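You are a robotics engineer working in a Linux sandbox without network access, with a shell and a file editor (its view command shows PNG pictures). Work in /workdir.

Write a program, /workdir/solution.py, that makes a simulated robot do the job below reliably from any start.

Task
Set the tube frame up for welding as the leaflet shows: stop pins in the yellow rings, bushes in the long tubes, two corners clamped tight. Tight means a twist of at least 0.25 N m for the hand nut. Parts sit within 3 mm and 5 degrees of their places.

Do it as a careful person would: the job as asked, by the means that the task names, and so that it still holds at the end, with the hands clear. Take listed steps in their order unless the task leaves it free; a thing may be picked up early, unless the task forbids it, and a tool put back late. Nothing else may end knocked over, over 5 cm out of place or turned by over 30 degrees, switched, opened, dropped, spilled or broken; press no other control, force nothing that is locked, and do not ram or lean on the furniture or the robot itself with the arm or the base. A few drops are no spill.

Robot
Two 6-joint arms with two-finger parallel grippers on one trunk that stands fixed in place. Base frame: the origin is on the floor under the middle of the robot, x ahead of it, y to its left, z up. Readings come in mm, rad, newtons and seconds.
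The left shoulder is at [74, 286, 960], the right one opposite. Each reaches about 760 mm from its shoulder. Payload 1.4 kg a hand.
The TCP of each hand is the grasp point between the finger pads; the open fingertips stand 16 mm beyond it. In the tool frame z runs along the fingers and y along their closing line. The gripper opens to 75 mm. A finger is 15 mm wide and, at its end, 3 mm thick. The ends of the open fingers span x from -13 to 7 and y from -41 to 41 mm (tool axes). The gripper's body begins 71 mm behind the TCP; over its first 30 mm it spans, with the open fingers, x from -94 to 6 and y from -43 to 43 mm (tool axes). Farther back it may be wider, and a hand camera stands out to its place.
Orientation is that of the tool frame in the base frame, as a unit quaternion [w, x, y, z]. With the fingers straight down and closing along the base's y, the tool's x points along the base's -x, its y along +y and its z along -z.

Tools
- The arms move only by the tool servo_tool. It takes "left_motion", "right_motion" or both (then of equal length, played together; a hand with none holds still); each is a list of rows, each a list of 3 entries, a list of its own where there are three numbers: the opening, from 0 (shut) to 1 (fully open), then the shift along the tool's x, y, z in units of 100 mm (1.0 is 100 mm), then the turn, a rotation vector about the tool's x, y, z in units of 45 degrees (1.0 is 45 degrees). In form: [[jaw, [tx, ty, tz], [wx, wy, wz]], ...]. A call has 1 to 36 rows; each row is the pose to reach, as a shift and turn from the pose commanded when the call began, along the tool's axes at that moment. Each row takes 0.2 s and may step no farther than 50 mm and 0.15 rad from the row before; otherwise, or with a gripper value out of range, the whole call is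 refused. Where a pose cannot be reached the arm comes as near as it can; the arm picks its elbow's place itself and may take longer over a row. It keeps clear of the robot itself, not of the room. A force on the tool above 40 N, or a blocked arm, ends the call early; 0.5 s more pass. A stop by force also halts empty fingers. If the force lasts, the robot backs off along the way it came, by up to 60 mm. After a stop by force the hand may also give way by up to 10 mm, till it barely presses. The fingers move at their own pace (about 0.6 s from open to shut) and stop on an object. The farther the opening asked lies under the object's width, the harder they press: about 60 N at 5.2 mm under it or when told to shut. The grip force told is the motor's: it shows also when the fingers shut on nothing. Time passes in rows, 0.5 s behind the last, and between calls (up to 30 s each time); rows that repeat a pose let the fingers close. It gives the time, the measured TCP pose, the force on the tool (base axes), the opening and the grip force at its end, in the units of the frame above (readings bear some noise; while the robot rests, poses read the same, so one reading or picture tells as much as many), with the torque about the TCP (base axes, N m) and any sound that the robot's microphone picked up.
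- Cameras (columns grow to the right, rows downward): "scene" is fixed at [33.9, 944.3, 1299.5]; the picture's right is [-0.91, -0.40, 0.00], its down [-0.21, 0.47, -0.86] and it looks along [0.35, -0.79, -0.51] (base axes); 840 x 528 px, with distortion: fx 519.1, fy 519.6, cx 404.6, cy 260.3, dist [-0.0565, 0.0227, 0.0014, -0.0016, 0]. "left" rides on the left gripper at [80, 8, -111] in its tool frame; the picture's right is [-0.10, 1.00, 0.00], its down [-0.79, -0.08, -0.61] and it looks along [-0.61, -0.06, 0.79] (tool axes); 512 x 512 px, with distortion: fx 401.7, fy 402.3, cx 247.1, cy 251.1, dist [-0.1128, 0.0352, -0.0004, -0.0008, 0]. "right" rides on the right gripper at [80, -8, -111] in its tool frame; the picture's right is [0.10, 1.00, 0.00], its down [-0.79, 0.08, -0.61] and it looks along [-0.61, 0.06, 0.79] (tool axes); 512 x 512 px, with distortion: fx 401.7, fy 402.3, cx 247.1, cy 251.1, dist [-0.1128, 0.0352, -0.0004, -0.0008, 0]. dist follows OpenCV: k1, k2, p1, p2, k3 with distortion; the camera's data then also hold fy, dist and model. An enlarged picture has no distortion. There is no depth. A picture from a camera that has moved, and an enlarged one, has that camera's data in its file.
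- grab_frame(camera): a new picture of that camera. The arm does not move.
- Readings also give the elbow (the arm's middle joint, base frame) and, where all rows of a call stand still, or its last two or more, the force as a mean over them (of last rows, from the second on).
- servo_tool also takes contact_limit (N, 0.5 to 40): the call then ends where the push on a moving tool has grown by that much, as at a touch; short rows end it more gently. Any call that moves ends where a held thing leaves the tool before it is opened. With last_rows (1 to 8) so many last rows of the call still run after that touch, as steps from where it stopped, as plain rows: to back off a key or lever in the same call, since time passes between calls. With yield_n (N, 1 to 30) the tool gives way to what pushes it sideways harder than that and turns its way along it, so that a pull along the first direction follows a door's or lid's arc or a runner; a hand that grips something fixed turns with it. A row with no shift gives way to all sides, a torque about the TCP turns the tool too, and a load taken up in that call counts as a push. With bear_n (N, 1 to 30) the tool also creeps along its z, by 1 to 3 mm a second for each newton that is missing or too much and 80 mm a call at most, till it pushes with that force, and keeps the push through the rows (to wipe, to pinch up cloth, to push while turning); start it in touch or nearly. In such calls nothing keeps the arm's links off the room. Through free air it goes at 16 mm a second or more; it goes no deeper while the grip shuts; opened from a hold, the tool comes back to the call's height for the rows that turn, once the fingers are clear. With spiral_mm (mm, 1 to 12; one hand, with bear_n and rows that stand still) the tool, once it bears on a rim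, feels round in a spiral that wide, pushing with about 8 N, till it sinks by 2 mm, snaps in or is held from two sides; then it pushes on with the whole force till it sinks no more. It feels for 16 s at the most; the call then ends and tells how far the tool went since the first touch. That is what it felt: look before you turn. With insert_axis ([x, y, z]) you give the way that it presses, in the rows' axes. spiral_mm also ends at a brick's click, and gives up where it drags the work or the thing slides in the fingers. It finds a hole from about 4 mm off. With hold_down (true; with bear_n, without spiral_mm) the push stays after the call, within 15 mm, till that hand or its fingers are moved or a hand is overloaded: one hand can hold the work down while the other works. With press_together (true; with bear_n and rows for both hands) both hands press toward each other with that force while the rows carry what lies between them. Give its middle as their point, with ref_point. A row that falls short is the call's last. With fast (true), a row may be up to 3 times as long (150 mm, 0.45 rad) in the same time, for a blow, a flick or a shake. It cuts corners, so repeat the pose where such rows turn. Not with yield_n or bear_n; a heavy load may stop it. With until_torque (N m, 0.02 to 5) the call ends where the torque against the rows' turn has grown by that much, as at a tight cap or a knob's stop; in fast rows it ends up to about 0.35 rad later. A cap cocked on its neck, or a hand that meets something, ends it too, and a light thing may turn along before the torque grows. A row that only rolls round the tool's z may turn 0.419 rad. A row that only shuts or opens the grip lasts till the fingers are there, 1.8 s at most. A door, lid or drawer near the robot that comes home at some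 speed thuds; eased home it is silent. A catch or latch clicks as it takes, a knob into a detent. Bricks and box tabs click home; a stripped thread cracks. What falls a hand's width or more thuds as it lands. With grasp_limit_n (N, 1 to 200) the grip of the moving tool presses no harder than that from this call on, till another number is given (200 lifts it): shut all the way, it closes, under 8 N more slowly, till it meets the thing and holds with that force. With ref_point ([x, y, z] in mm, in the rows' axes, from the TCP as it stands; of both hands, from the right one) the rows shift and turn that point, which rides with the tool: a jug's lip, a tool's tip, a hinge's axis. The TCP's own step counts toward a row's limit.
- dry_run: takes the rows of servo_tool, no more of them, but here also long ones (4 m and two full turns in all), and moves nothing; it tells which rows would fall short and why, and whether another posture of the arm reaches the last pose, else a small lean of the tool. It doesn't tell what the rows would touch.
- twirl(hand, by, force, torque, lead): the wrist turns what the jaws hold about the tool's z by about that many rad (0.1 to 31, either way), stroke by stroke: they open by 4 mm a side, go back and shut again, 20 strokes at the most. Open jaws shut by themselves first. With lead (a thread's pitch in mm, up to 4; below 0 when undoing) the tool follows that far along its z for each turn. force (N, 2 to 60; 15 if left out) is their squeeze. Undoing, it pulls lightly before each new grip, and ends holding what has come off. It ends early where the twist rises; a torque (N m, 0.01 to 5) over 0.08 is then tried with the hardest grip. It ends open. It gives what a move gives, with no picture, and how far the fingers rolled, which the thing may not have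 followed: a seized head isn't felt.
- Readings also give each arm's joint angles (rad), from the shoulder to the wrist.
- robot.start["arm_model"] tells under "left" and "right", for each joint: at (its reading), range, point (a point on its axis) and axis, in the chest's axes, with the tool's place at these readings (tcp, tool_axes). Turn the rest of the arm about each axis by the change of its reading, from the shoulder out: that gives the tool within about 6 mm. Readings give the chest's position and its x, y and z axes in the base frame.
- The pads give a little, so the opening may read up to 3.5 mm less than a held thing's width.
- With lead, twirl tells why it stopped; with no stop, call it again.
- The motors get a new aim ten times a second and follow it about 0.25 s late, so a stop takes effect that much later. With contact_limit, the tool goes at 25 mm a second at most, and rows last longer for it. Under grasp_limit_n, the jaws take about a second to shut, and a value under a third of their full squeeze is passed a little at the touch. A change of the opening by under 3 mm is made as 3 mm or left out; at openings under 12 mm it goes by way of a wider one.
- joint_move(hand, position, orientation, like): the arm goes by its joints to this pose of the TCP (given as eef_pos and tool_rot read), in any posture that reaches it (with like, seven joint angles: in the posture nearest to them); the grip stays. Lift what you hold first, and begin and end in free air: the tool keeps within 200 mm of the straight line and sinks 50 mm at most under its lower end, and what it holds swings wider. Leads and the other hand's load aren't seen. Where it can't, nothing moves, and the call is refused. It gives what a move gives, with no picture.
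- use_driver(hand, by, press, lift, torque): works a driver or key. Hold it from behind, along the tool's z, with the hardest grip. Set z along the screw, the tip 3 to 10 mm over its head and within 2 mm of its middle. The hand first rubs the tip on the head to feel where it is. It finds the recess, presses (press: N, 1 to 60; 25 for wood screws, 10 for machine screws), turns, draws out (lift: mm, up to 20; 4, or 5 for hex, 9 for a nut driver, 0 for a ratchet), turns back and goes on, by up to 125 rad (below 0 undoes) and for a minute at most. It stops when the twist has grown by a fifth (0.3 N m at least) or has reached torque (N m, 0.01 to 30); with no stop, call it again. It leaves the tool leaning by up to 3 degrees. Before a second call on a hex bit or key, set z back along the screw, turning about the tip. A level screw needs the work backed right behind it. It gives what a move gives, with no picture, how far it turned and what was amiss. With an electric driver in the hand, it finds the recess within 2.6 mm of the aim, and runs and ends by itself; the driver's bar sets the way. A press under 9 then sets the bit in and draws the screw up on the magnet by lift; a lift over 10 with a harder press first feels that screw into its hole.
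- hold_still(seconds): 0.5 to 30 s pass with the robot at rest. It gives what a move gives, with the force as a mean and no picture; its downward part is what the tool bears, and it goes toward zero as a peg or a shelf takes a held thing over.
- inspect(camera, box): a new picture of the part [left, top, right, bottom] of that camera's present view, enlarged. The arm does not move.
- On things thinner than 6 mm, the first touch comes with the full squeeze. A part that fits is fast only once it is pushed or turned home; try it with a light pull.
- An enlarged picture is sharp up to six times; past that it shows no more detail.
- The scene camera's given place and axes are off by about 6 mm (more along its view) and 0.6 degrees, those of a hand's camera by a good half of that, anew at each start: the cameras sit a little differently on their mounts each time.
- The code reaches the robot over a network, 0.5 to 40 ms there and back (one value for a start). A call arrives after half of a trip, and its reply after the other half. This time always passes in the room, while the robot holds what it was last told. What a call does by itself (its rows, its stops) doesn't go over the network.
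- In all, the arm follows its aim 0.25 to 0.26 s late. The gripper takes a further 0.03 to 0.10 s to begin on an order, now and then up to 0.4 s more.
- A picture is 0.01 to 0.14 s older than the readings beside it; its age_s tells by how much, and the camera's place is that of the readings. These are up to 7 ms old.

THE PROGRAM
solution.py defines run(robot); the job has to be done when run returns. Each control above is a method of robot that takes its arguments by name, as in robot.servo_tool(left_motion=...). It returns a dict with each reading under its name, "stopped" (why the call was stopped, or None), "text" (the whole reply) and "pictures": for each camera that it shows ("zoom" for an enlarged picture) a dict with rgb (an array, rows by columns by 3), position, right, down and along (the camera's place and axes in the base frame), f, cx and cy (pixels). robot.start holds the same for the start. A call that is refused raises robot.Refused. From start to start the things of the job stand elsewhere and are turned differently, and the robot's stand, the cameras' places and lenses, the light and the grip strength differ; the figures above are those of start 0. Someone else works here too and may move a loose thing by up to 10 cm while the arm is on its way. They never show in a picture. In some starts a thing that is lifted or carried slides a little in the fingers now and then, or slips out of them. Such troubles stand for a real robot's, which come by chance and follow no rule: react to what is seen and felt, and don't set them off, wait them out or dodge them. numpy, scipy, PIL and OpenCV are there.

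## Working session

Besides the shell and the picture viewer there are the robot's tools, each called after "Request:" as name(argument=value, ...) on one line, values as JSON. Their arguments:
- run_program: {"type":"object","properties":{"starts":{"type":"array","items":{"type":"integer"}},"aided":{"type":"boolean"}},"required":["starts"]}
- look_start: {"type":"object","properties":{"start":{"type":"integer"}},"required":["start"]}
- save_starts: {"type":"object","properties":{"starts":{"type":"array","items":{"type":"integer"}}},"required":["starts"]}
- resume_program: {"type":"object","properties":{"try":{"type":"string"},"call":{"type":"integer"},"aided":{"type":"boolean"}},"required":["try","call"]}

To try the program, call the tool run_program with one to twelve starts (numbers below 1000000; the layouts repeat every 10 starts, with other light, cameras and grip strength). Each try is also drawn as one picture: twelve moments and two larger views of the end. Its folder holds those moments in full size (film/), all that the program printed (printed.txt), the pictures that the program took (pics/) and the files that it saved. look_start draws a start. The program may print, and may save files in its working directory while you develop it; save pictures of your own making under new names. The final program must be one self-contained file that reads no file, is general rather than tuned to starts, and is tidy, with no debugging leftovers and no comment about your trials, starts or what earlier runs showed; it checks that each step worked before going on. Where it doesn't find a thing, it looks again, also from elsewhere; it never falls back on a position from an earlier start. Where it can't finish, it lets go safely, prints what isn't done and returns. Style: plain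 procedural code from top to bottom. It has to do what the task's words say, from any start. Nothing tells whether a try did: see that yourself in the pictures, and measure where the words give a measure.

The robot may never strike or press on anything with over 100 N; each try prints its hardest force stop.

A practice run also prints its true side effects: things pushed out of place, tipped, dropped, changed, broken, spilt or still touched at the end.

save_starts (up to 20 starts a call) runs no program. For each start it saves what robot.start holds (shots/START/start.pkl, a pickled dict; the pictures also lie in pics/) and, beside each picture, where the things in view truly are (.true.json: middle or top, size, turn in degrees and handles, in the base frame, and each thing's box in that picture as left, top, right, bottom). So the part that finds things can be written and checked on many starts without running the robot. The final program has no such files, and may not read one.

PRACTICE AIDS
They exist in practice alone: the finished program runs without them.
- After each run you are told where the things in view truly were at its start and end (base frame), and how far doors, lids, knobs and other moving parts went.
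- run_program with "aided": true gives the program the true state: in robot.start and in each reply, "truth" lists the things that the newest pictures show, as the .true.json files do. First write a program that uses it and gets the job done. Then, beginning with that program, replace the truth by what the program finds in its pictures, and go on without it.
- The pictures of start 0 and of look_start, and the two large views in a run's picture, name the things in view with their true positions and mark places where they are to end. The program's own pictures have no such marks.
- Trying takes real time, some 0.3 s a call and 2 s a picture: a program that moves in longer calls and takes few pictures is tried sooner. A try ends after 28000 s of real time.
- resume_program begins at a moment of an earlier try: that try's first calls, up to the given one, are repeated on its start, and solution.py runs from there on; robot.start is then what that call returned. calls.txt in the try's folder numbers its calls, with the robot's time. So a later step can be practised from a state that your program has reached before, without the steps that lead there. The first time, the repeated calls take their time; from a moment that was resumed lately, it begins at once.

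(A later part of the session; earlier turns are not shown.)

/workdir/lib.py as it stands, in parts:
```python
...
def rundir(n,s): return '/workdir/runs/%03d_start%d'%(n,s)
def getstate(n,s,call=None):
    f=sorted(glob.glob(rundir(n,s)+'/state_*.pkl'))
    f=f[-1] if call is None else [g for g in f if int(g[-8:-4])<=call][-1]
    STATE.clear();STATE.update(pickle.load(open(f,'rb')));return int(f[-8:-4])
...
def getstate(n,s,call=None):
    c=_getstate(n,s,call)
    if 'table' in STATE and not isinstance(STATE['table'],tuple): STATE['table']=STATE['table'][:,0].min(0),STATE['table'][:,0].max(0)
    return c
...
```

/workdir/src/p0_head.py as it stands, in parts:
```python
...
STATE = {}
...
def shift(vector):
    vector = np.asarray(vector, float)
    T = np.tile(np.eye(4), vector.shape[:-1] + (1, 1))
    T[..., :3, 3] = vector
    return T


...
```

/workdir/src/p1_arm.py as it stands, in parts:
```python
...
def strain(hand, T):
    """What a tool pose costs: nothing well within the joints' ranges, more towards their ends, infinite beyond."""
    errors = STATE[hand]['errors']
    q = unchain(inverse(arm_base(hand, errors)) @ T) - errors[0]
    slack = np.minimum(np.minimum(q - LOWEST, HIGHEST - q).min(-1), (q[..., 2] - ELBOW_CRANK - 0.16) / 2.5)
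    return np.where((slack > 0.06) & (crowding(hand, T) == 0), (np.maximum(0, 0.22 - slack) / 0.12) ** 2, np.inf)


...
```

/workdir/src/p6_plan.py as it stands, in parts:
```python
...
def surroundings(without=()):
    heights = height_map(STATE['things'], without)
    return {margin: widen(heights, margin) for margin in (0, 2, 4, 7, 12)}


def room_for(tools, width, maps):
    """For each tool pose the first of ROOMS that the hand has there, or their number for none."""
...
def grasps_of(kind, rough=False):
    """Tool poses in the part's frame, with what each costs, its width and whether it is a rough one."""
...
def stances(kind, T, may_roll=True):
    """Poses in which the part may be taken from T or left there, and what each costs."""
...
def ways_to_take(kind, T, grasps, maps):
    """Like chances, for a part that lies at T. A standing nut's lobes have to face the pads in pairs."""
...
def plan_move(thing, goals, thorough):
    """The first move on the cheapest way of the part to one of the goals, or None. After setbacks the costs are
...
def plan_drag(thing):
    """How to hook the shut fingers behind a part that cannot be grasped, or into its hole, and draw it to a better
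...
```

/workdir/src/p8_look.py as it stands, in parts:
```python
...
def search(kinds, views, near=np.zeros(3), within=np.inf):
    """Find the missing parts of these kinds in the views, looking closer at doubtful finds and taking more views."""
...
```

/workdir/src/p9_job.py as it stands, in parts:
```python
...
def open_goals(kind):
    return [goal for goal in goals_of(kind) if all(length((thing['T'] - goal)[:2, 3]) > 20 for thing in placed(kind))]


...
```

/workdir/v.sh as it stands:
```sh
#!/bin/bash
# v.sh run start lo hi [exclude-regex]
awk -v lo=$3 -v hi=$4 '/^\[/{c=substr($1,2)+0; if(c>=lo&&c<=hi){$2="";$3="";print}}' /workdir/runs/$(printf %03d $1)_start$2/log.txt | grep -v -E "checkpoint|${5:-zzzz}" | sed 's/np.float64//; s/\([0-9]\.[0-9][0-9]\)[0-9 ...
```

View /tmp/m.png

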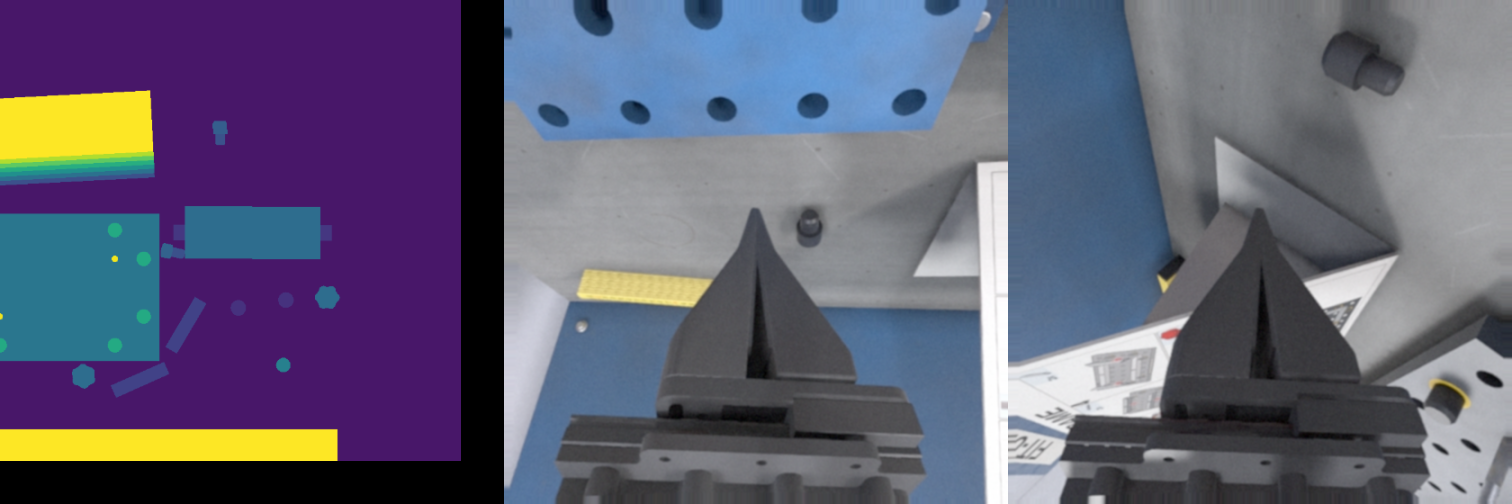

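```bash
cd /workdir && cat > t73.py <<'E'
from lib import *
exec(open('dbg.py').read().split('def describe')[1].split('def resume')[0].join(['def describe','']))
getstate(23,65,262);STATE['setbacks']=0
t=[t for t in STATE['things'] if t['kind']=='pin' and not t['placed']][0]
maps=surroundings([t])
for rough in (False,True):
    g=grasps_of('pin',rough)
    tk=ways_to_take('pin',t['T'],g,maps)[0]
    print(rough,np.sort(tk.ravel())[:8])
poses,c=stances('pin',t['T'])
tools=poses[:,None]@g['tool']
s=strain('right',tools);s2=strain('right',shift(45*Z)@tools)
print(np.isfinite(s).sum(),np.isfinite(s2).sum())
for i,j in zip(*np.nonzero(np.isfinite(s)&(tools[...,2,2]<0))):
    if abs(tools[i,j,2,1])<.2: print(i,j,g['rough'][j],g['width'][j],round(s[i,j],1),round(s2[i,j],1),np.degrees(np.arccos(-tools[i,j,2,2])).round(),tools[i,j,:3,3].round(),room_for(tools[i,j][None],g['width'][j],maps))
print(plan_move(t,open_goals('pin'),True))
STATE['table']=(STATE['table'][0],np.array([270,525]))
d=plan_drag(t);print(d and {k:v for k,v in d.items() if k not in('thing','stroke')})
E
python3 t73.py; cat src/p7_move.py
```

```text
False [inf inf inf inf inf inf inf inf]
True [inf inf inf inf inf inf inf inf]
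310 336
0 85 True 32.0 1.6 inf 48.0 [ 268. -280.  -15.] [3]
0 87 True 32.0 0.1 0.1 54.0 [ 268. -280.  -16.] [3]
0 107 True 32.0 0.1 0.1 48.0 [ 268. -285.  -15.] [3]
0 109 True 32.0 0.0 0.0 54.0 [ 268. -286.  -16.] [3]
0 131 True 44.0 0.4 0.4 54.0 [ 267. -288.  -16.] [3]
1 85 True 32.0 0.7 0.9 45.0 [ 268. -281.  -15.] [3]
1 87 True 32.0 0.0 0.0 51.0 [ 268. -281.  -16.] [3]
1 105 True 32.0 1.3 1.7 47.0 [ 269. -286.  -15.] [3]
1 107 True 32.0 0.0 0.0 52.0 [ 269. -287.  -16.] [3]
1 109 True 32.0 0.0 0.0 58.0 [ 268. -287.  -17.] [3]
1 131 True 44.0 0.2 0.2 61.0 [ 267. -289.  -17.] [3]
26 205 False 24.0 1.7 inf 46.0 [ 273. -281.  -15.] [3]
26 206 False 24.0 0.1 0.1 51.0 [ 272. -281.  -16.] [3]
26 207 False 24.0 0.0 0.0 56.0 [ 271. -282.  -16.] [3]
26 208 False 24.0 0.0 0.0 61.0 [ 271. -282.  -17.] [3]
26 209 False 24.0 0.0 0.0 70.0 [ 270. -282.  -19.] [3]
26 210 False 24.0 0.0 0.0 80.0 [ 270. -282.  -20.] [3]
27 205 False 24.0 0.8 1.0 45.0 [ 273. -283.  -15.] [3]
27 206 False 24.0 0.0 0.0 50.0 [ 272. -283.  -16.] [3]
27 207 False 24.0 0.0 0.0 55.0 [ 271. -283.  -16.] [3]
27 208 False 24.0 0.0 0.0 60.0 [ 271. -283.  -17.] [3]
27 209 False 24.0 0.0 0.0 70.0 [ 270. -283.  -19.] [3]
27 210 False 24.0 0.0 0.0 80.0 [ 270. -283.  -20.] [3]
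28 205 False 24.0 0.4 0.5 46.0 [ 273. -284.  -15.] [3]
28 206 False 24.0 0.0 0.0 51.0 [ 272. -284.  -16.] [3]
28 207 False 24.0 0.0 0.0 56.0 [ 271. -284.  -16.] [3]
28 208 False 24.0 0.0 0.0 61.0 [ 271. -283.  -17.] [3]
28 209 False 24.0 0.0 0.0 70.0 [ 270. -283.  -19.] [3]
28 210 False 24.0 0.0 0.0 80.0 [ 270. -283.  -20.] [3]
35 87 True 32.0 0.3 0.3 58.0 [ 268. -279.  -17.] [3]
35 107 True 32.0 0.3 0.4 45.0 [ 268. -284.  -15.] [3]
35 109 True 32.0 0.0 0.0 51.0 [ 268. -285.  -16.] [3]
35 131 True 44.0 0.7 0.9 47.0 [ 267. -287.  -15.] [3]
None
{'cost': np.float64(4.4372547901312505), 'hand': 'right', 'touch': array([ 289.17, -282.47,  -10.  ]), 'way': array([-65.,   0.,   0.]), 'depth': 8, 'borne': np.False_, 'ease': np.float64(3.689857145586009), 'angles': array([ 0., 45., 90.])}


# ---------------------------------------------------------------- moving the arms

def note(reply):
    """Keep the readings, with those of the joints and of the tool merged into one set of joint angles."""
    for hand in SIDE:
        q = np.array(reply[hand + '_joint angles'])[[0, 1, 3, 4, 5, 6]]
        if hand == 'left':
            q = q * [-1, 1, 1, 1, -1, -1] + [0, 0, 0, 0, np.pi, 0]
        tool = shift(reply[hand + '_eef_pos'])
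        tool[:3, :3] = Rotation.from_quat(np.roll(reply[hand + '_tool_rot'], -1)).as_matrix()
        noise = np.array([0.2, 0.2, 0.2, 0.001, 0.001, 0.001]) / 0.0007
        miss, effect = step_of(inverse(shoulder(hand) @ chain(q)[-1]) @ tool) / noise, slopes(q) / noise[:, None]
        STATE[hand].update(read=q + np.linalg.solve(effect.T @ effect + np.eye(6), effect.T @ miss),
                           width=reply[hand + '_width'], torque=np.array(reply[hand + '_ft_torque']))


def drive(hand):
    return np.tanh((STATE[hand]['command'] - STATE[hand]['read']) / 0.003)


def tool_now(hand):
    return true_tool(hand, STATE[hand]['read'], drive(hand))


def jump(hand, q):
    """Go to q by the joints. After a stop this also makes the arm's command known again."""
    q = within_range(q)
    T = shoulder(hand) @ chain(q)[-1]
    note(STATE['robot'].joint_move(hand=hand, position=T[:3, 3].tolist(),
                                   orientation=np.roll(Rotation.from_matrix(T[:3, :3]).as_quat(), 1).tolist()))
    STATE[hand].update(command=q, lost=False)


def play(hand, commands, **limits):
    """Send one row for each set of joint angles. A stop is an error unless limits asked for one."""
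    arm, commands = STATE[hand], within_range(commands)
    steps = step_of(inverse(chain(arm['command'])[-1]) @ chain(commands)[-1])
    rows = [[arm['jaw'] / 75, (step[:3] / 100).tolist(), (step[3:] / (45 * DEG)).tolist()] for step in steps]
    reply = STATE['robot'].servo_tool(**{hand + '_motion': rows}, **limits)
    note(reply)
    log_move(hand, commands, reply)  # DBG
    arm['command'] = commands[-1]
    if reply['stopped']:
        arm.update(command=arm['read'], lost=True)
        if not limits:
            raise RuntimeError(f"the {hand} arm stopped: {reply['stopped']}")
    return reply['stopped']


def set_jaw(hand, opening):
    STATE[hand]['jaw'] = min(opening, 75)
    play(hand, np.array([STATE[hand]['command']] * 2))


def steer(hand, path, pace=1.0, **limits):
    """Make the motors follow the path, starting and ending gently. The command leads each of them by what it
    lately lagged in that direction. Gives the way in which each joint moved last."""
    arm = STATE[hand]
    last, way, commands = arm['read'], np.zeros(6), [arm['command']]
    for q in path:
        moved = abs(q - last) > 0.25 * DEG
        way, last = np.where(moved, np.sign(q - last), way), np.where(moved, q, last)
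        commands.append(q + np.select([way > 0, way < 0], arm['leads'], arm['command'] - arm['read']))
    commands = within_range(commands)
    tools = chain(commands)[-1]
    steps = step_of(inverse(tools[:-1]) @ tools[1:])
    efforts = np.max([length(steps[:, :3]) / 44, length(steps[:, 3:]) / 0.135,
                      abs(np.diff(commands, axis=0)).max(1) / 0.16], 0)
    ends = np.r_[0, np.cumsum(efforts / pace + 1e-9)]
    pieces = int(ends[-1] / min(30, 19 / pace)) + 1
    count = int(ends[-1] / pieces) + 4
    speeds = np.minimum(1, np.minimum(np.arange(1, count + 1) / 2, np.arange(count, 0, -1) / 4))
    for piece in range(pieces):
        at = (piece + np.cumsum(speeds) / speeds.sum()) * ends[-1] / pieces
        if play(hand, np.stack([np.interp(at, ends, column) for column in commands.T], 1), **limits):
            break
    return way


def settle(hand):
    """Wait while the arm lags more than it should and still moves, as it does after it was stretched far."""
    arm = STATE[hand]
    for _ in range(3):
        before, lag = arm['read'], arm['command'] - arm['read']
        if abs(lag - lag.clip(arm['leads'][1], arm['leads'][0])).max() < 0.5 * DEG:
            return
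        play(hand, arm['command'][None])
        say('  settled', (lag - lag.clip(arm['leads'][1], arm['leads'][0])) / DEG, (arm['read'] - before) / DEG)  # DBG
        if abs(arm['read'] - before).max() < 0.15 * DEG:
            return


def learn_leads(hand, way, share, spill):
    """After a move through free air, take up a share of the lag that was not foreseen; spill is the share that
    goes to the other direction, as after a change of place or load."""
    arm = STATE[hand]
    settle(hand)
    news = np.select([way > 0, way < 0], arm['command'] - arm['read'] - arm['leads']).clip(-2 * DEG, 2 * DEG)
    arm['leads'] = arm['leads'] + news * np.where([way > 0, way < 0], share, spill)
    half = np.clip((arm['leads'][0] - arm['leads'][1]) / 2, 0.5 * FRICTION_LAG, 1.5 * FRICTION_LAG)
    arm['leads'] = np.where([way < 0, way > 0], arm['leads'][::-1] + [2 * half, -2 * half], arm['leads'])


def line(start, end):
    step = step_of(inverse(start) @ end)
    return start @ pose_of(np.linspace(0, 1, int(length(step * [1, 1, 1, 100, 100, 100])) + 3)[1:, None] * step)


def glide(hand, stations, pace=0.25, point=10 * Z, **limits):
    """Move straight through the stations. A joint with next to no way to go would stick, so it is left where it
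    is. The others make up for it, and for any that is at its end, at the given point of the tool."""
    arm, stations = STATE[hand], [tool_now(hand), *stations]
    poses = np.concatenate([line(start, end) for start, end in zip(stations, stations[1:])])
    path = joints_for(hand, poses, drive(hand))
    moving = abs(path - arm['read']).max(0) > 0.7 * DEG
    if not moving.any():
        return np.zeros(6)
    way = np.where(moving, np.sign(path[-1] - arm['read']), drive(hand))
    wanted, weights = np.where(moving, path, arm['read']), np.array([1, 1, 1, 30, 30, 30])
    path = np.where(moving, within_range(wanted), wanted)
    for q, pose, free in zip(path, poses, moving & (path == wanted)):
        for _ in range(1 if (free == moving).all() else 3):
            miss = step_of(inverse(true_tool(hand, q, way) @ shift(point)) @ pose @ shift(point)) * weights
            effect = slopes(q)
            effect[:3] += np.cross(effect[3:].T, point).T
            effect *= weights[:, None] * free
            q += np.linalg.solve(effect.T @ effect + 400 * np.eye(6), effect.T @ miss)
    return steer(hand, path, pace, **limits)


def levers(hand, q, point):
    """How the point of the tool moves with each joint, per rad."""
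    effect = slopes(q)
    return true_tool(hand, q)[:3, :3] @ (effect[:3] + np.cross(effect[3:].T, point).T)


def pressing(hand, path, point, force):
    """The path with each joint so far ahead that the point of the tool pushes with the force, in newtons."""
    return np.array([q + force @ levers(hand, q, point) / STIFFNESS for q in path])


def relax(hand):
    """Stop pushing on whatever the hand touches."""
    arm = STATE[hand]
    play(hand, np.linspace(arm['command'], arm['read'] + arm['leads'].mean(0), 5)[1:])


def gap_between(goal, tool, point):
    return carry(goal, [point])[0] - carry(tool, [point])[0]


def gap_to(hand, goal, point):
    return gap_between(goal, tool_now(hand), point)


def trim(hand, goal, point, tolerance, span=0, slant=Z):
    """Bring the point of the tool to its place in the goal pose by small moves of elbow and wrist, which stick least.
    tolerance is (across, along slant); a wrong turn about the vertical counts as it does at the distance span."""
    arm = STATE[hand]
    for _ in range(7):
        now, miss = tool_now(hand), gap_to(hand, goal, point)
        miss = np.r_[miss - slant * np.clip(miss[2], -tolerance[1], tolerance[1]), span * step_of(goal @ inverse(now))[5]]
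        say('  trim', miss, (arm['command'] - arm['read']) / DEG)  # DBG
        if length(miss) < tolerance[0]:
            return
        effect = np.vstack([levers(hand, arm['read'], point), span * now[2, :3] @ slopes(arm['read'])[3:]])
        effect *= [0, 0, abs(miss[2]) > 0.3, 1, 1, span > 0]
        change = np.linalg.solve(effect.T @ effect + 200 * np.eye(6), effect.T @ miss).clip(-2 * DEG, 2 * DEG)
        change *= abs(change) * length(effect.T) > 0.4
        if not change.any():
            return
        slack = np.select([change > 0, change < 0], arm['leads'] - arm['command'] + arm['read'])
        play(hand, (arm['command'] + 0.8 * change + 0.55 * slack * (slack * change > 0))[None])


def shove(hand, goal, point, span, weight):
    """Slide what the hand grips until the point of the tool is at its place in the goal pose. The hand takes some
    of the weight, pushes and twists harder step by step, and eases off as the part yields. The links give a little."""
    arm, twist, way = STATE[hand], 0.0, 0.0
    former_gap, former_angle = gap_to(hand, goal, point) * [1, 1, 0], step_of(goal @ inverse(tool_now(hand)))[5]
    force = 0.15 * weight * former_gap / max(1.5, length(former_gap))
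    for _ in range(22):
        now, q = tool_now(hand), arm['read']
        gap, angle = gap_to(hand, goal, point) * [1, 1, 0], step_of(goal @ inverse(now))[5]
        miss = gap + 0.25 * force
        say('  shove', miss[:2], angle / DEG, force, twist, (arm['command'] - q) / DEG, gap_to(hand, goal, point)[2])  # DBG
        if length(np.r_[miss, span * angle]) < 0.55 or length(force) > 1.5 + 0.6 * weight:
            return
        force, heading = force + 0.28 * (gap - former_gap), unit(miss)
        force = 0.7 * force + 0.3 * max(force @ heading, 0) * heading + 0.19 * miss / max(1, length(miss) / 2.5)
        twist += 7000 * (np.clip(angle, -0.03, 0.03) + angle - former_angle)
        former_gap, former_angle = gap, angle
        change = joints_for(hand, shift(miss) @ about(carry(now, [point])[0], angle) @ now) - joints_for(hand, now)
        torques = (force + 0.4 * weight * Z) @ levers(hand, q, point) + twist * now[2, :3] @ slopes(q)[3:]
        way = 0.5 * way + 0.4 * np.tanh(change / (0.1 * DEG))
        lead = arm['leads'].mean(0) + way * (arm['leads'][0] - arm['leads'][1]) / 2
        play(hand, (q + torques / STIFFNESS + lead)[None])


def approach(hand, goal, point, tolerance, span=0):
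    learn_leads(hand, glide(hand, [goal], 0.3, point), 0.4, 0.2)
    trim(hand, goal, point, tolerance, span)


def rise(hand, height):
    way = glide(hand, [shift(height * Z) @ tool_now(hand)], 0.4)
    if STATE[hand]['lost']:
        jump(hand, STATE[hand]['read'])
    elif height > 25:
        learn_leads(hand, way, 0.5, 0.4)


def hand_points(hand):
    """Points on the hand and on what it holds, in the tool's frame."""
    arm, held = STATE[hand], STATE[hand]['held']
    points = [BODY, finger_points(max(arm['width'], arm['jaw']), 0)]
    return np.vstack(points + ([carry(arm['grip'], part_points(held['kind']))] if held else []))


def travel(hand, goal, jaw=None):
    """Go to the joint angles in an arch over everything, once the other arm is out of the way."""
    arm, other = STATE[hand], STATE[[name for name in SIDE if name != hand][0]]
    if not other['parked']:
        park(other['name'])
    jaw = arm['jaw'] if jaw is None else min(jaw, 75)
    if overlap(height_map(STATE['things']), tool_now(hand), finger_points(0, arm['width'] / 2), 5) < 0:
        arm['jaw'] = jaw
    heights, points = widen(height_map(STATE['things'], [arm['held']]), 18).clip(TALLEST - 5), hand_points(hand)
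    share = np.linspace(0, 1, 61)[:, None]
    tools = true_tool(hand, arm['read'] + share * (goal - arm['read']))
    inward = (arm_base(hand, arm['errors'])[:3, 3] - tools[:, :3, 3]) * [1, 1, 0]
    routes = []
    for pull in (0, -50, 40, 90, 150):
        pulled = shift(inward / length(inward)[:, None] * pull * np.sin(np.pi * share)) @ tools
        lift = overlap(heights, pulled, points, 15).clip(0)
        lift = np.minimum(np.maximum.accumulate(lift), np.maximum.accumulate(lift[::-1])[::-1])
        way = np.r_[0, np.cumsum(length(np.diff(pulled[:, :3, 3], axis=0)))]
        lift = np.maximum(0, (lift - 0.8 * np.maximum(0, abs(way - way[:, None]) - 10)).max(1))
        over = shift(lift[:, None] * Z) @ pulled
        path = joints_for(hand, np.concatenate([line(tools[0], over[0]), over, line(over[-1], tools[-1])]))
        reached = true_tool(hand, within_range(joints_for(hand, over)))
        faults = overlap(heights, reached, points, 10).clip(0) + crowding(hand, reached)
        routes.append((lift.max() + 0.5 * abs(pull) + 20 * faults.max(), path))
    path = min(routes, key=lambda route: route[0])[1]
    arm['parked'] = False
    way = steer(hand, path + np.linspace(0, 1, len(path))[:, None] * (goal - path[-1]), 0.7 if arm['held'] else 1.0)
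    if abs(arm['command'] - arm['read']).max() > 5 * DEG:
        jump(hand, goal)
    else:
        learn_leads(hand, way, 0.5, 0.4)
    if arm['jaw'] != jaw:
        set_jaw(hand, jaw)


def polar(hand, degrees, radius, height, tilt):
    """Joint angles for a hand that points outward from its shoulder, turned by the degrees to its own side."""
    return unchain(spin(Z, degrees * DEG * SIDE[hand]) @ downward([radius, 0, height - 960], 0, tilt * DEG))


def park(hand):
    travel(hand, polar(hand, 55, 270, 1000, 3))
    STATE[hand]['parked'] = True
```

```bash
cd /workdir && for s in 60 61 62 63 64 66 68 69; do echo "== $s"; grep -E "MISHAP|DRAG|ROUGH|SEARCH|REVIEWED|GONE|REPLY" runs/023_start$s/log.txt | grep -v -E "torque against|twist" | awk '{$2="";$3="";print}' | sed 's/np.float64//; s/array//g; s/\([0-9]\.[0-9]\)[0-9]*/\1/g' | tr -s ' ' | cut -c1-150; echo "misses $(grep -c MISS runs/023_start$s/log.txt) nudges $(grep -c NUDGE runs/023_start$s/log.txt)"; done
```

```text
== 60
[382 DRAG long tube [ -3.1 193.0 -21.5 ] [-0. 0. 1.] left 1.9 0.5 4.4 [ 0. 45. 0.] [10. 20. 15.]
[396 REVIEWED 3 {'long tube': 0} [('long tube', (0.9), ([ -7., 245., -22.]), ([0., 0., 1.]))]
[396 DRAGGED [ -6.9 245.2 -21.5 172.1 0. 0. 1. ] [ -3.1 238.0 -21.5 179.7 -0. 0. 1. ]
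[769 DRAG washer [ 260.1 -475.2 -29.5 ] [-0. 0. 1.] right 3.9 2.0 8.1 [-56.2 -32.5 0. ] [340. 60. 75.]
[787 REVIEWED 3 {'washer': 0} [('washer', (0.9), ([ 207., -511., -30.]), ([-0., 0., 1.]))]
[787 DRAGGED [ 207.2 -510.6 -29.5 0. -0. 0. 1. ] [ 203.8 -507.7 -29.5 -0. -0. 0. 1. ]
[948 REPLY left joints allow a turn about the tool's z of: [2.6, -1.5] | stopped in row 8 (left hand): the torque grew by the amount asked; the comman
[1062 REPLY left joints allow a turn about the tool's z of: [2.2, -1.9] | stopped in row 9 (left hand): the torque grew by the amount asked; the comma
misses 3 nudges 4
== 61
[223 MOVE pin [ 16.3 -330.2 -22. ] [ -25. -325.] right 8.9 [20/0>20/0 gaps [3, 8]] ROUGH 40
[645 MISHAP a nut is not where it should be
[653 REVIEWED 3 {'nut': 0} [('nut', (0.9), ([-175., -182., -19.]), ([ 0., -0., 1.]))]
[750 REPLY right joints allow a turn about the tool's z of: [2.4, -1.7] | stopped in row 11 (right hand): the torque grew by the amount asked; the com
[848 REPLY right joints allow a turn about the tool's z of: [2.2, -1.9] | stopped in row 10 (right hand): the torque grew by the amount asked; the com
misses 4 nudges 3
== 62
[269 DRAG pin [ 251.5 -453.9 -22. ] [-0.2 -0.9 -0. ] right 11.8 8.5 8 [-77.9 -45. 0. ] [340. 65. 75.]
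[290 REVIEWED 3 {'pin': 0} [('pin', (0.9), ([ 201., -486., -22.]), ([-0.1, -0.9, -0. ]))]
[290 DRAGGED [ 200.7 -486.0 -22. -9.3 -0.1 -0.9 -0. ] [ 173.5 -498.9 -22. -11.8 -0.2 -0.9 -0. ]
[290 DRAG pin [ 200.7 -486.0 -22. ] [-0.1 -0.9 -0. ] right 6.4 5.6 8 [-24.6 4.3 0. ] [350. 50. -90.]
[309 GONE bush [ -9.5 -324.9 -15. ]
[323 REVIEWED 9 {'pin': 0, 'bush': 1} [('pin', (0.9), ([ 187., -483., -22.]), ([-0.1, -0.9, -0. ]))]
[323 DRAGGED [ 186.8 -482.9 -22. -10.5 -0.1 -0.9 -0. ] [ 176.1 -481.6 -22. -9.3 -0.1 -0.9 -0. ]
[323 MOVE pin [ 186.8 -482.9 -22. ] [-175. -125.] right 12.5 [42/0>42/0 gaps [8, 8]] ROUGH 40
[625 SEARCH bush []
[788 DRAG washer [ 262.7 -404.3 -29.5 ] [-0. -0. 1.] right 20.3 18.2 8.1 [-11.2 -64.0 0. ] [ 0. 60. -90.]
[812 REVIEWED 3 {'washer': 0} [('washer', (0.9), ([ 258., -462., -30.]), ([-0., -0., 1.]))]
[812 DRAGGED [ 258.3 -462.0 -29.5 0. -0. -0. 1. ] [ 251.4 -468.3 -29.5 -0. -0. -0. 1. ]
[812 DRAG washer [ 258.3 -462.0 -29.5 ] [-0. -0. 1.] right 13.1 6.3 2.8 [-57.8 -68.9 0. ] [ 10. 60. -60.]
[831 REVIEWED 3 {'washer': 0} [('washer', (0.9), ([ 199., -532., -30.]), ([-0., -0., 1.]))]
[831 DRAGGED [ 199.4 -532.2 -29.5 -0. -0. -0. 1. ] [ 200.4 -531.0 -29.5 0. -0. -0. 1. ]
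[1119 REPLY right joints allow a turn about the tool's z of: [1.7, -2.4] | stopped in row 15 (right hand): the torque grew by the amount asked; the co
[1206 REPLY left joints allow a turn about the tool's z of: [2.7, -1.3] | stopped in row 8 (left hand): the torque grew by the amount asked; the comma
misses 15 nudges 4
== 63
[262 DRAG pin [194.8 -95.2 -22. ] [ 0.6 0.7 -0. ] left 10.4 8.3 8 [-20.8 118.1 0. ] [320. 50. 60.]
[281 REVIEWED 3 {'pin': 0} [('pin', (0.9), ([179., 20., -22.]), ([ 0.5, 0.8, -0. ]))]
[281 DRAGGED [179.2 20.0 -22. 149.4 0.5 0.8 -0. ] [174.0 22.9 -22. 137.1 0.6 0.7 -0. ]
[281 MOVE pin [179.2 20.0 -22. ] [25. 75.] left 8.2 [35/0>35/0 gaps [8, 8]] ROUGH 40
[287 REPLY left joints allow a turn about the tool's z of: [1.9, -2.2] | stopped in row 8 (left hand): the held thing left the tool; the commanded pos
[287 MISHAP the left arm stopped: stopped in row 8 (left hand): the held thing left the tool; the commanded pose is now the measured one
[296 REVIEWED 3 {'pin': 0} [('pin', (0.9), ([176., 10., -22.]), ([ 0.5, 0.8, -0. ]))]
[296 MOVE pin [176.3 10.4 -22. ] [25. 75.] left 8.8 [35/0>35/0 gaps [5, 8]] ROUGH 40
[318 MISHAP a pin is not where it was left
[334 REVIEWED 7 {'pin': 0} [('pin', (0.8), ([28., 75., 12.]), ([0., 1., 0.]))]
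[624 REPLY right joints allow a turn about the tool's z of: [0.8, -3.3] | stopped in row 9 (right hand): the held thing left the tool; the commanded p
[624 MISHAP the right arm stopped: stopped in row 9 (right hand): the held thing left the tool; the commanded pose is now the measured one
[636 REVIEWED 3 {'bar': 0} [('bar', (0.9), ([ -21., -227., -27.]), ([-0., -0., 1.]))]
[665 DRAG bar [ 234.9 -289.1 -27. ] [0. 0. 1.] right 4.2 3.6 14 [-61.0 22.2 0. ] [350. 40. 90.]
[680 REVIEWED 3 {'bar': 0} [('bar', (0.9), ([ 210., -276., -27.]), ([ 0., -0., 1.]))]
[680 DRAGGED [ 209.5 -275.6 -27. 27.7 0. -0. 1. ] [ 207.8 -277.2 -27. 32.1 0. -0. 1. ]
[733 DRAG washer [ 162.2 -139.4 -29.5 ] [-0. 0. 1.] right 2.2 1.4 8.1 [ 15.3 -42.2 0. ] [40. 40. 30.]
[754 REVIEWED 3 {'washer': 0} [('washer', (0.9), ([ 180., -182., -30.]), ([-0., 0., 1.]))]
[754 DRAGGED [ 180.4 -181.8 -29.5 0. -0. 0. 1. ] [ 177.6 -181.6 -29.5 0. -0. 0. 1. ]
[942 REPLY right joints allow a turn about the tool's z of: [2.4, -1.7] | stopped in row 8 (right hand): the torque grew by the amount asked; the comm
[1029 REPLY left joints allow a turn about the tool's z of: [2.7, -1.3] | stopped in row 8 (left hand): the torque grew by the amount asked; the comma
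misses 9 nudges 4
== 64
[92 MISHAP a pin is not where it should be
[101 REVIEWED 3 {'pin': 0} [('pin', (0.9), ([ -24., -212., -14.]), ([-0., -0., 1.]))]
[1013 REPLY right joints allow a turn about the tool's z of: [2.2, -1.9] | stopped in row 4 (right hand): the torque grew by the amount asked; the com
[1101 REPLY left joints allow a turn about the tool's z of: [2.6, -1.3] | stopped in row 7 (left hand): the torque grew by the amount asked; the comma
misses 7 nudges 5
== 66
[191 MISHAP a pin is not where it should be
[217 REVIEWED 10 {'pin': 0} [('pin', (0.7), ([ 174., -117., -22.]), ([-0.1, 0.9, 0. ]))]
[236 MISHAP a pin is not where it was left
[245 REVIEWED 3 {} [('pin', (0.7), ([ 174., -117., -22.]), ([-0.1, 0.9, 0. ]))]
[262 MISHAP a pin is not where it was left
[271 REVIEWED 3 {'pin': 0} [('pin', (0.8), ([-100., -150., 2.]), ([0., 0., 1.]))]
[335 DRAG pin [ 174. -117.4 -22. ] [-0.1 0.9 0. ] right 14.2 12.9 8 [ 0. 65. 0.] [ 20. 35. 105.]
[352 REVIEWED 3 {'pin': 0} [('pin', (0.8), ([178., -71., -22.]), ([0.0, 1. , 0. ]))]
[352 DRAGGED [178.4 -71.1 -22. 177.2 0.0 1. 0. ] [ 174. -52.4 -22. -173.3 -0.1 0.9 0. ]
[352 DRAG pin [178.4 -71.1 -22. ] [0.0 1. 0. ] left 6.3 5.4 8 [ 0. 90. 0.] [320. 45. 45.]
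[393 REVIEWED 12 {'pin': 0} [('pin', (0.6), ([183., 21., -22.]), ([0.1, 0.9, 0. ]))]
[393 DRAGGED [182.5 20.7 -22. 173.1 0.1 0.9 0. ] [178.4 18.8 -22. 177.2 0.0 1. 0. ]
[393 MOVE pin [182.5 20.7 -22. ] [ 75. -25.] left 8.1 [35/0>35/0 gaps [8, 8]] ROUGH 40
[700 DRAG bar [ 183.2 -180.3 -27. ] [-0. 0. 1.] right 7.9 7.2 8 [-45. 0. 0.] [ 50. 45. -60.]
[722 REVIEWED 3 {'bar': 0} [('bar', (0.9), ([ 169., -186., -27.]), ([-0., -0., 1.]))]
[722 DRAGGED [ 168.8 -185.9 -27. 67.9 -0. -0. 1. ] [ 163.2 -177.2 -27. 63.2 0. 0. 1. ]
[993 REPLY left joints allow a turn about the tool's z of: [1.0, -3.1] | stopped in row 8 (left hand): the torque grew by the amount asked; the comman
[1094 REPLY left joints allow a turn about the tool's z of: [1.2, -2.9] | stopped in row 17 (left hand): the torque grew by the amount asked; the comm
misses 9 nudges 3
== 68
[200 MISHAP a pin is not where it was left
[212 REVIEWED 3 {} [('pin', (0.8), ([-179., -440., -14.]), ([0., 0., 1.]))]
[758 DRAG washer [ 304.3 -293.9 -29.5 ] [-0. -0. 1.] right 17.7 10.9 2.8 [-45. -77.9 0. ] [ 30. 60. -60.]
[775 REVIEWED 3 {'washer': 0} [('washer', (0.9), ([ 260., -373., -30.]), ([-0., 0., 1.]))]
[775 DRAGGED [ 259.7 -372.8 -29.5 -0. -0. 0. 1. ] [ 259.3 -371.8 -29.5 0. -0. -0. 1. ]
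[775 DRAG washer [ 259.7 -372.8 -29.5 ] [-0. 0. 1.] right 2.7 1.5 8.1 [-61.0 -22.2 0. ] [ 20. 45. -90.]
[795 REVIEWED 3 {'washer': 0} [('washer', (0.9), ([ 200., -397., -30.]), ([-0., -0., 1.]))]
[795 DRAGGED [ 199.5 -396.5 -29.5 0. -0. -0. 1. ] [ 198.7 -395.0 -29.5 -0. -0. 0. 1. ]
[963 REPLY left joints allow a turn about the tool's z of: [2.4, -1.7] | stopped in row 10 (left hand): the torque grew by the amount asked; the comma
[1095 REPLY left joints allow a turn about the tool's z of: [2.7, -1.2] | stopped in row 3 (left hand): the torque grew by the amount asked; the comma
misses 8 nudges 5
== 69
[281 REPLY right joints allow a turn about the tool's z of: [2.0, -2.0] | stopped in row 9 (right hand): the held thing left the tool; the commanded p
[281 MISHAP the right arm stopped: stopped in row 9 (right hand): the held thing left the tool; the commanded pose is now the measured one
[291 REVIEWED 3 {'pin': 0} [('pin', (0.9), ([-110., -270., -22.]), ([ 0.9, -0.2, -0. ]))]
[291 MOVE pin [-110.4 -269.8 -22. ] [-75. -25.] right 6.3 [-9/0>-9/0 gaps [8, 8]] ROUGH 40
[776 MISHAP the fingers did not close on a bar
[777 REPLY right hand out of reach, approached as far as the arm can: row 1 (row 1: the arm can't take that pose from this posture; short by 0.0 mm an
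[788 REVIEWED 3 {'bar': 0} [('bar', (0.9), ([ 224., -397., -27.]), ([0., 0., 1.]))]
[923 DRAG nut [ 250.7 -228.6 -19. ] [0. 0. 1.] right 8.1 3.7 8 [-77.9 45. 0. ] [ 30. 65. -75.]
[945 REVIEWED 3 {'nut': 0} [('nut', (0.9), ([ 196., -199., -19.]), ([ 0., -0., 1.]))]
[945 DRAGGED [ 195.7 -198.8 -19. 9.6 0. -0. 1. ] [ 172.7 -183.6 -19. 11.0 0. 0. 1. ]
[1011 REPLY left joints allow a turn about the tool's z of: [3.3, -0.8] | stopped in row 3 (left hand): the torque grew by the amount asked; the comma
[1088 REPLY left joints allow a turn about the tool's z of: [2.6, -1.5] | stopped in row 8 (left hand): the torque grew by the amount asked; the comma
[1259 REPLY right joints allow a turn about the tool's z of: [2.6, -1.5] | stopped in row 3 (right hand): the torque grew by the amount asked; the com
misses 7 nudges 4
```

```bash
cd /workdir && for s in 60 61 62 63 64 66 68 69; do echo "== $s"; grep -E "twist [0-9]" runs/023_start$s/log.txt | awk '{$2="";$3="";print}' | sed 's/np.float64//; s/array//g; s/\[[^]]*\] \[/[/' | tr -s ' ' | cut -c1-100 | tr '\n' ';'; echo; grep NUT runs/023_start$s/log.txt | tail -1 | cut -c1-100;  grep INSPECT runs/023_start$s/log.txt | tail -6 | awk '{printf "%s/%s ", $(NF-1), $NF}'; echo; tail -1 runs/023_start$s/log.txt; done; python3 - <<'E'
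import cv2,numpy as np
im=cv2.imread('runs/023_start60/film.png');print(im.shape)
import os;print(os.listdir('runs/023_start60/film'))
E
```

```text
== 60
[-0.21 -0.18 0.37];[0.24 0.21 0.65];[ 0.19 -0.08 0.55];[ 0.06 -0.26 0.65];
[1068 1885s 35:11] NUT left 0.92 [ 50.45 -98.76  64.06] 64.08 3.42
1.0/0.09 0.58/0.04 0.18/0.08 0.74/0.47 0.71/0.19 0.65/0.07 
[1084 1913s 35:34] memory 320 cpu 143.37 real 2334.11
== 61
[-0.14 -0.06 0.34];[0.25 0. 0.68];[-0.06 -0.09 0.54];[-0.08 0.06 0.76];
[855 1542s 28:39] NUT right 0.93 [-50.16  99.9   63.58] 63.04 2.04
0.61/0.02 1.0/0.17 1.03/0.17 1.06/0.07 0.66/1.29 0.69/0.99 
[870 1573s 29:11] memory 307 cpu 88.41 real 1982.75
== 62
[0.41 0.3 0.9 ];[-0.49 -0.24 0.52];[0.16 0.05 0.6 ];
[1212 2090s 39:23] NUT left 0.97 [-49.85 100.03  63.03] 63.45 58.75
1.43/0.06 1.01/0.15 0.46/0.48 0.41/0.1 0.57/0.66 0.89/0.41 
[1232 2127s 39:54] memory 332 cpu 127.36 real 2660.57
== 63
[0.02 0.23 0.58];[0.21 0.28 0.71];[-0.18 -0.04 0.42];[0.05 0.12 0.65];
[1035 1855s 34:50] NUT left 0.96 [-49.7  100.04  62.78] 62.71 1.22
0.63/0.01 0.55/0.1 1.16/0.16 0.32/0.15 0.82/0.09 0.64/0.65 
[1054 1890s 35:21] memory 325 cpu 139.98 real 2352.62
== 64
[0.17 0.06 0.55];[0.19 0.12 0.6 ];[0.13 0.04 0.43];[0.29 0.13 0.62];
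[1108 1871s 35:29] NUT left 0.91 [-49.88  99.96  63.11] 62.99 58.96
0.56/0.08 1.39/0.1 1.21/0.57 0.63/0.41 0.68/0.43 0.18/0.96 
[1129 1909s 36:02] memory 309 cpu 92.61 real 2429.32
== 66
[-0.05 0.34 0.52];[-0.07 0.52 0.89];[0.22 0.28 0.42];[0.28 0.1 0.76];
[1101 2101s 39:02] NUT left 0.93 [ 50.06 -99.97  63.71] 63.2 0.1
0.43/0.08 1.4/0.09 0.46/0.23 0.99/0.43 1.37/0.39 0.61/0.11 
[1119 2143s 39:37] memory 332 cpu 181.39 real 2577.81
== 68
[-0.34 -0.17 0.44];[-0.28 -0.03 0.73];[0.32 0.12 0.82];
[1100 1866s 34:49] NUT left 0.85 [ 49.86 -99.64  63.85] 63.36 3.71
0.52/0.04 0.43/0.12 0.47/0.82 0.63/0.39 0.84/0.16 0.32/0.33 
[1119 1904s 35:20] memory 309 cpu 93.94 real 2351.96
== 69
[-0.67 -0.93 0.06];[-0.04 -0.01 0.02];[-0.43 -0.36 0.04];[-0.31 -0.23 0.62];[0.17 0.35 0.6 ];
[1265 2061s 39:01] NUT right 1.0 [ 49.9  -99.99  63.01] 62.76 0.7
0.69/0.03 0.73/0.23 1.5/0.31 0.45/0.04 0.56/0.24 0.66/0.07 
[1283 2092s 39:30] memory 334 cpu 131.33 real 2636.38
(1000, 1280, 3)
['05_446s.png', '08_1126s.png', '07_916s.png', '02_109s.png', '09_1318s.png', '04_285s.png', '11_1913s.png', '01_56s.png', '06_704s.png', '00_0s.png', '03_153s.png', '10_1621s.png']
```

View /workdir/runs/023_start60/film.png

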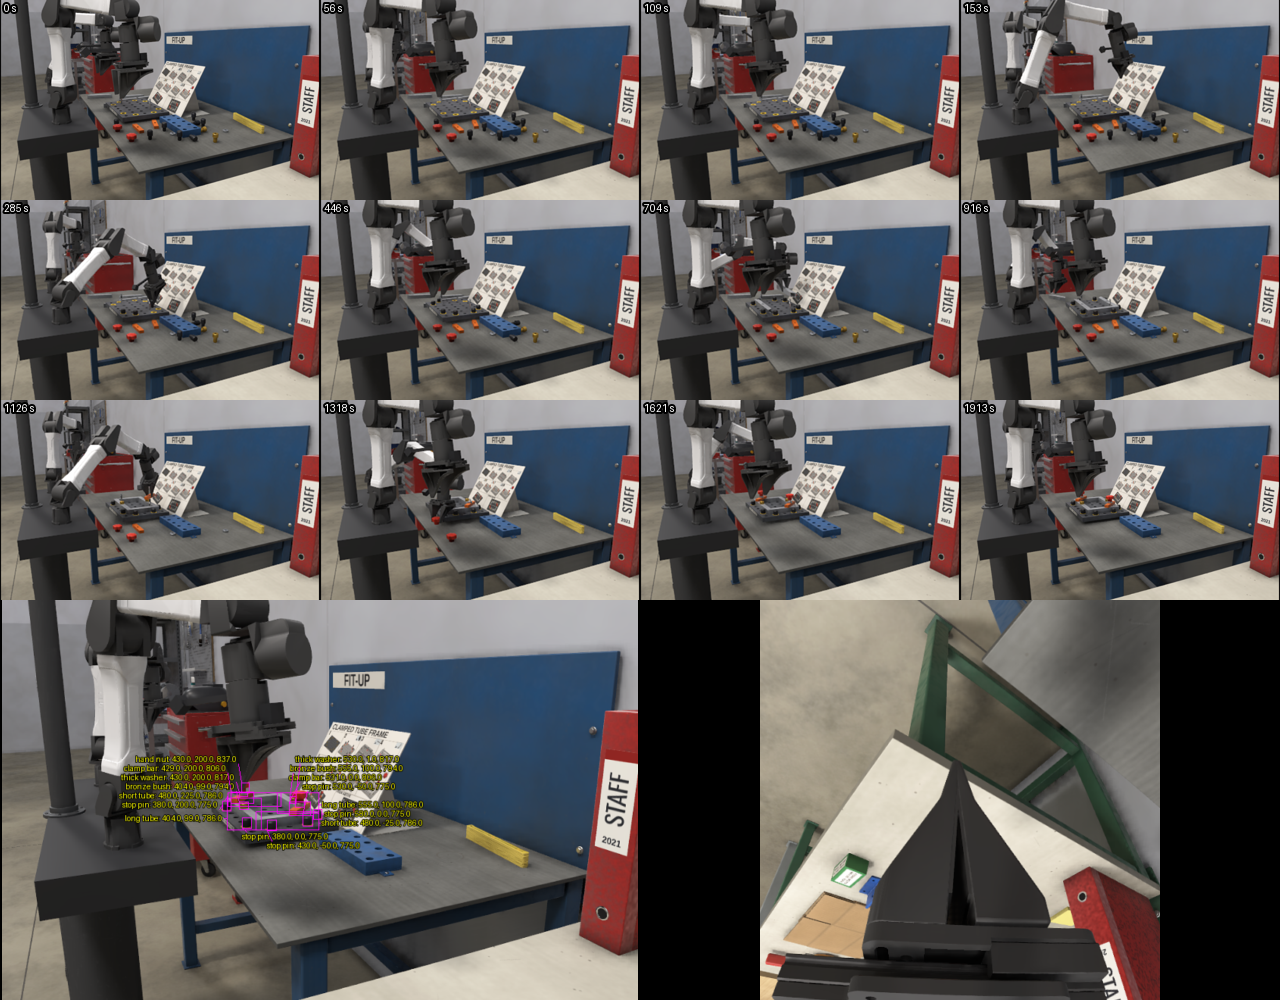

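```bash
cd /workdir && cat > t74.py <<'E'
import re,sys,pickle,numpy as np
from lib import *
n=int(sys.argv[1])
for s in map(int,sys.argv[2:]):
    out=[];seq=[]
    for l in open(rundir(n,s)+'/log.txt'):
        m=re.search(r'NUT \w+ ([\d.]+) \[([^\]]*)\] ([\d.]+)',l)
        if m:
            p=np.array(m[2].split(),float);seq.append('%s%.1f(%.1f)'%('A' if p[0]>0 else 'B',p[2],float(m[3])))
        if 'twist 4' in l: seq.append('T')
    print(s,' '.join(seq))
E
python3 t74.py 23 60 61 62 63 64 66 68 69; ./v.sh 23 69 985 1030 'trim|sight|settled' 150
```

```text
60 B71.4(72.0) B68.6(68.4) B65.4(65.6) T B63.0(63.0) A72.8(72.0) A69.3(69.8) A66.8(66.2) T A64.1(64.1)
61 A71.0(72.0) A68.4(68.0) A65.4(65.4) T A63.1(62.9) B71.3(72.0) B68.5(68.3) B65.5(65.5) T B63.6(63.0)
62 A72.3(72.0) A68.9(69.5) A66.3(66.0) A63.5(63.5) T A63.3(63.2) B71.4(72.0) B68.6(68.4) B65.9(65.6) T B63.0(63.5)
63 A71.9(72.0) A68.8(69.0) A65.8(65.8) T A63.2(63.1) B71.8(72.0) B68.3(68.8) B65.1(65.3) T B62.8(62.7)
64 A72.5(72.0) A69.0(69.7) A66.3(66.1) A63.4(63.5) T A63.3(63.1) B71.5(72.0) B68.5(68.5) B65.4(65.5) T B63.1(63.0)
66 B71.2(72.0) B68.4(68.5) B65.5(65.4) T B63.0(62.8) A71.8(72.0) A69.0(69.0) A66.2(66.0) T A63.7(63.2)
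68 B71.2(72.0) B68.2(68.2) B65.6(65.2) T B63.0(63.1) A71.2(72.0) A69.2(68.2) A65.7(66.2) A63.4(62.7) T A63.9(63.4)
69 B71.7(72.0) T B69.2(69.3) B66.0(66.2) B63.0(63.0) T B63.1(62.9) A71.3(72.0) A68.6(68.3) A65.5(65.7) T A63.0(62.8)
[990 stroke 38.3 183.26 False [-0.29 -0.45 0.05] [-0.47 -0.11 -2.95]
[997 stroke 38.3 180.82 False [0.03 0.05 0.1 ] [-0.19 1.97 -2.09]
[1004 stroke 38.3 180.28 False [-0.13 -0.16 0.11] [-0.89 1.32 -3.49]
[1011 REPLY | stopped in row 3 (left hand): the torque grew by the amount asked; the commanded pose is now the measured one
[1011 stroke 38.3 180.42 True [-0.36 -0.75 -0.01] [ 0.07 0.61 -1.46]
[1012 twist 4 -3.53 [ 0.02 0.93 -1.36 0.37 -0.31 0.49] [-0.67 -0.93 0.06]
[1013 twist 7 -5.09 [-0.08 0.6 -1. 0.32 -0.73 1.76] [-0.04 -0.01 0.02]
[1014 twist 10 -8.11 [-0.08 0.32 -1.7 0.27 -0.53 1.84] [-0.43 -0.36 0.04]
[1021 NUT left 0.87 [-49.9 99.86 69.17] 69.35 0.8
[1029 stroke 38.3 169.14 False [-0.27 -0.71 0.03] [-0.44 -0.24 -0.68]
```

```bash
cd /workdir && for f in runs/0{18,19,20,21,22,23}_start*/log.txt; do awk -v f=$f '/ MOVE /{k=$5; if(k=="long"||k=="short")k=k"_tube"; last=k} /MISHAP.*held thing left/{drop=last; c=$1} /REVIEWED/{if(drop!=""){$1="";$2="";$3="";print substr(f,6,11),c,drop,$0;drop=""}}' $f; done 2>/dev/null | sed 's/np.float64//; s/array//g' | tr -s ' ' | cut -c1-150; ls runs | cut -c1-3 | uniq -c | tail -8
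```

```text
020_start40 [307 pin REVIEWED 3 {'pin': 0, 'bush': 0} [('pin', (0.91), ([ 171., -387., -22.]), ([-0.57, -0.82, -0. ]))]
020_start49 [110 pin REVIEWED 3 {'pin': 0} [('pin', (1.01), ([-188., -192., -14.]), ([-0., -0., 1.]))]
022_start50 [211 pin REVIEWED 3 {'pin': 0} [('pin', (0.91), ([ 205., -375., -14.]), ([-0., -0., 1.]))]
022_start50 [229 pin REVIEWED 3 {'pin': 0} [('pin', (0.92), ([ 220., -273., -14.]), ([-0., -0., 1.]))]
022_start50 [315 pin REVIEWED 7 {'pin': 0} [('pin', (0.86), ([-122., -468., -22.]), ([ 0., -1., -0.]))]
023_start63 [287 pin REVIEWED 3 {'pin': 0} [('pin', (0.9), ([176., 10., -22.]), ([ 0.51, 0.86, -0. ]))]
023_start63 [624 bar REVIEWED 3 {'bar': 0} [('bar', (0.97), ([ -21., -227., -27.]), ([-0., -0., 1.]))]
023_start67 [1110 short_tube REVIEWED 3 {'short tube': 0} [('short tube', (0.91), ([132., 296., -22.]), ([-0., 0., 1.]))]
023_start69 [281 pin REVIEWED 3 {'pin': 0} [('pin', (0.94), ([-110., -270., -22.]), ([ 0.98, -0.22, -0. ]))]
      1 016
      1 017
      6 018
     10 019
     10 020
      1 021
     10 022
     10 023
```

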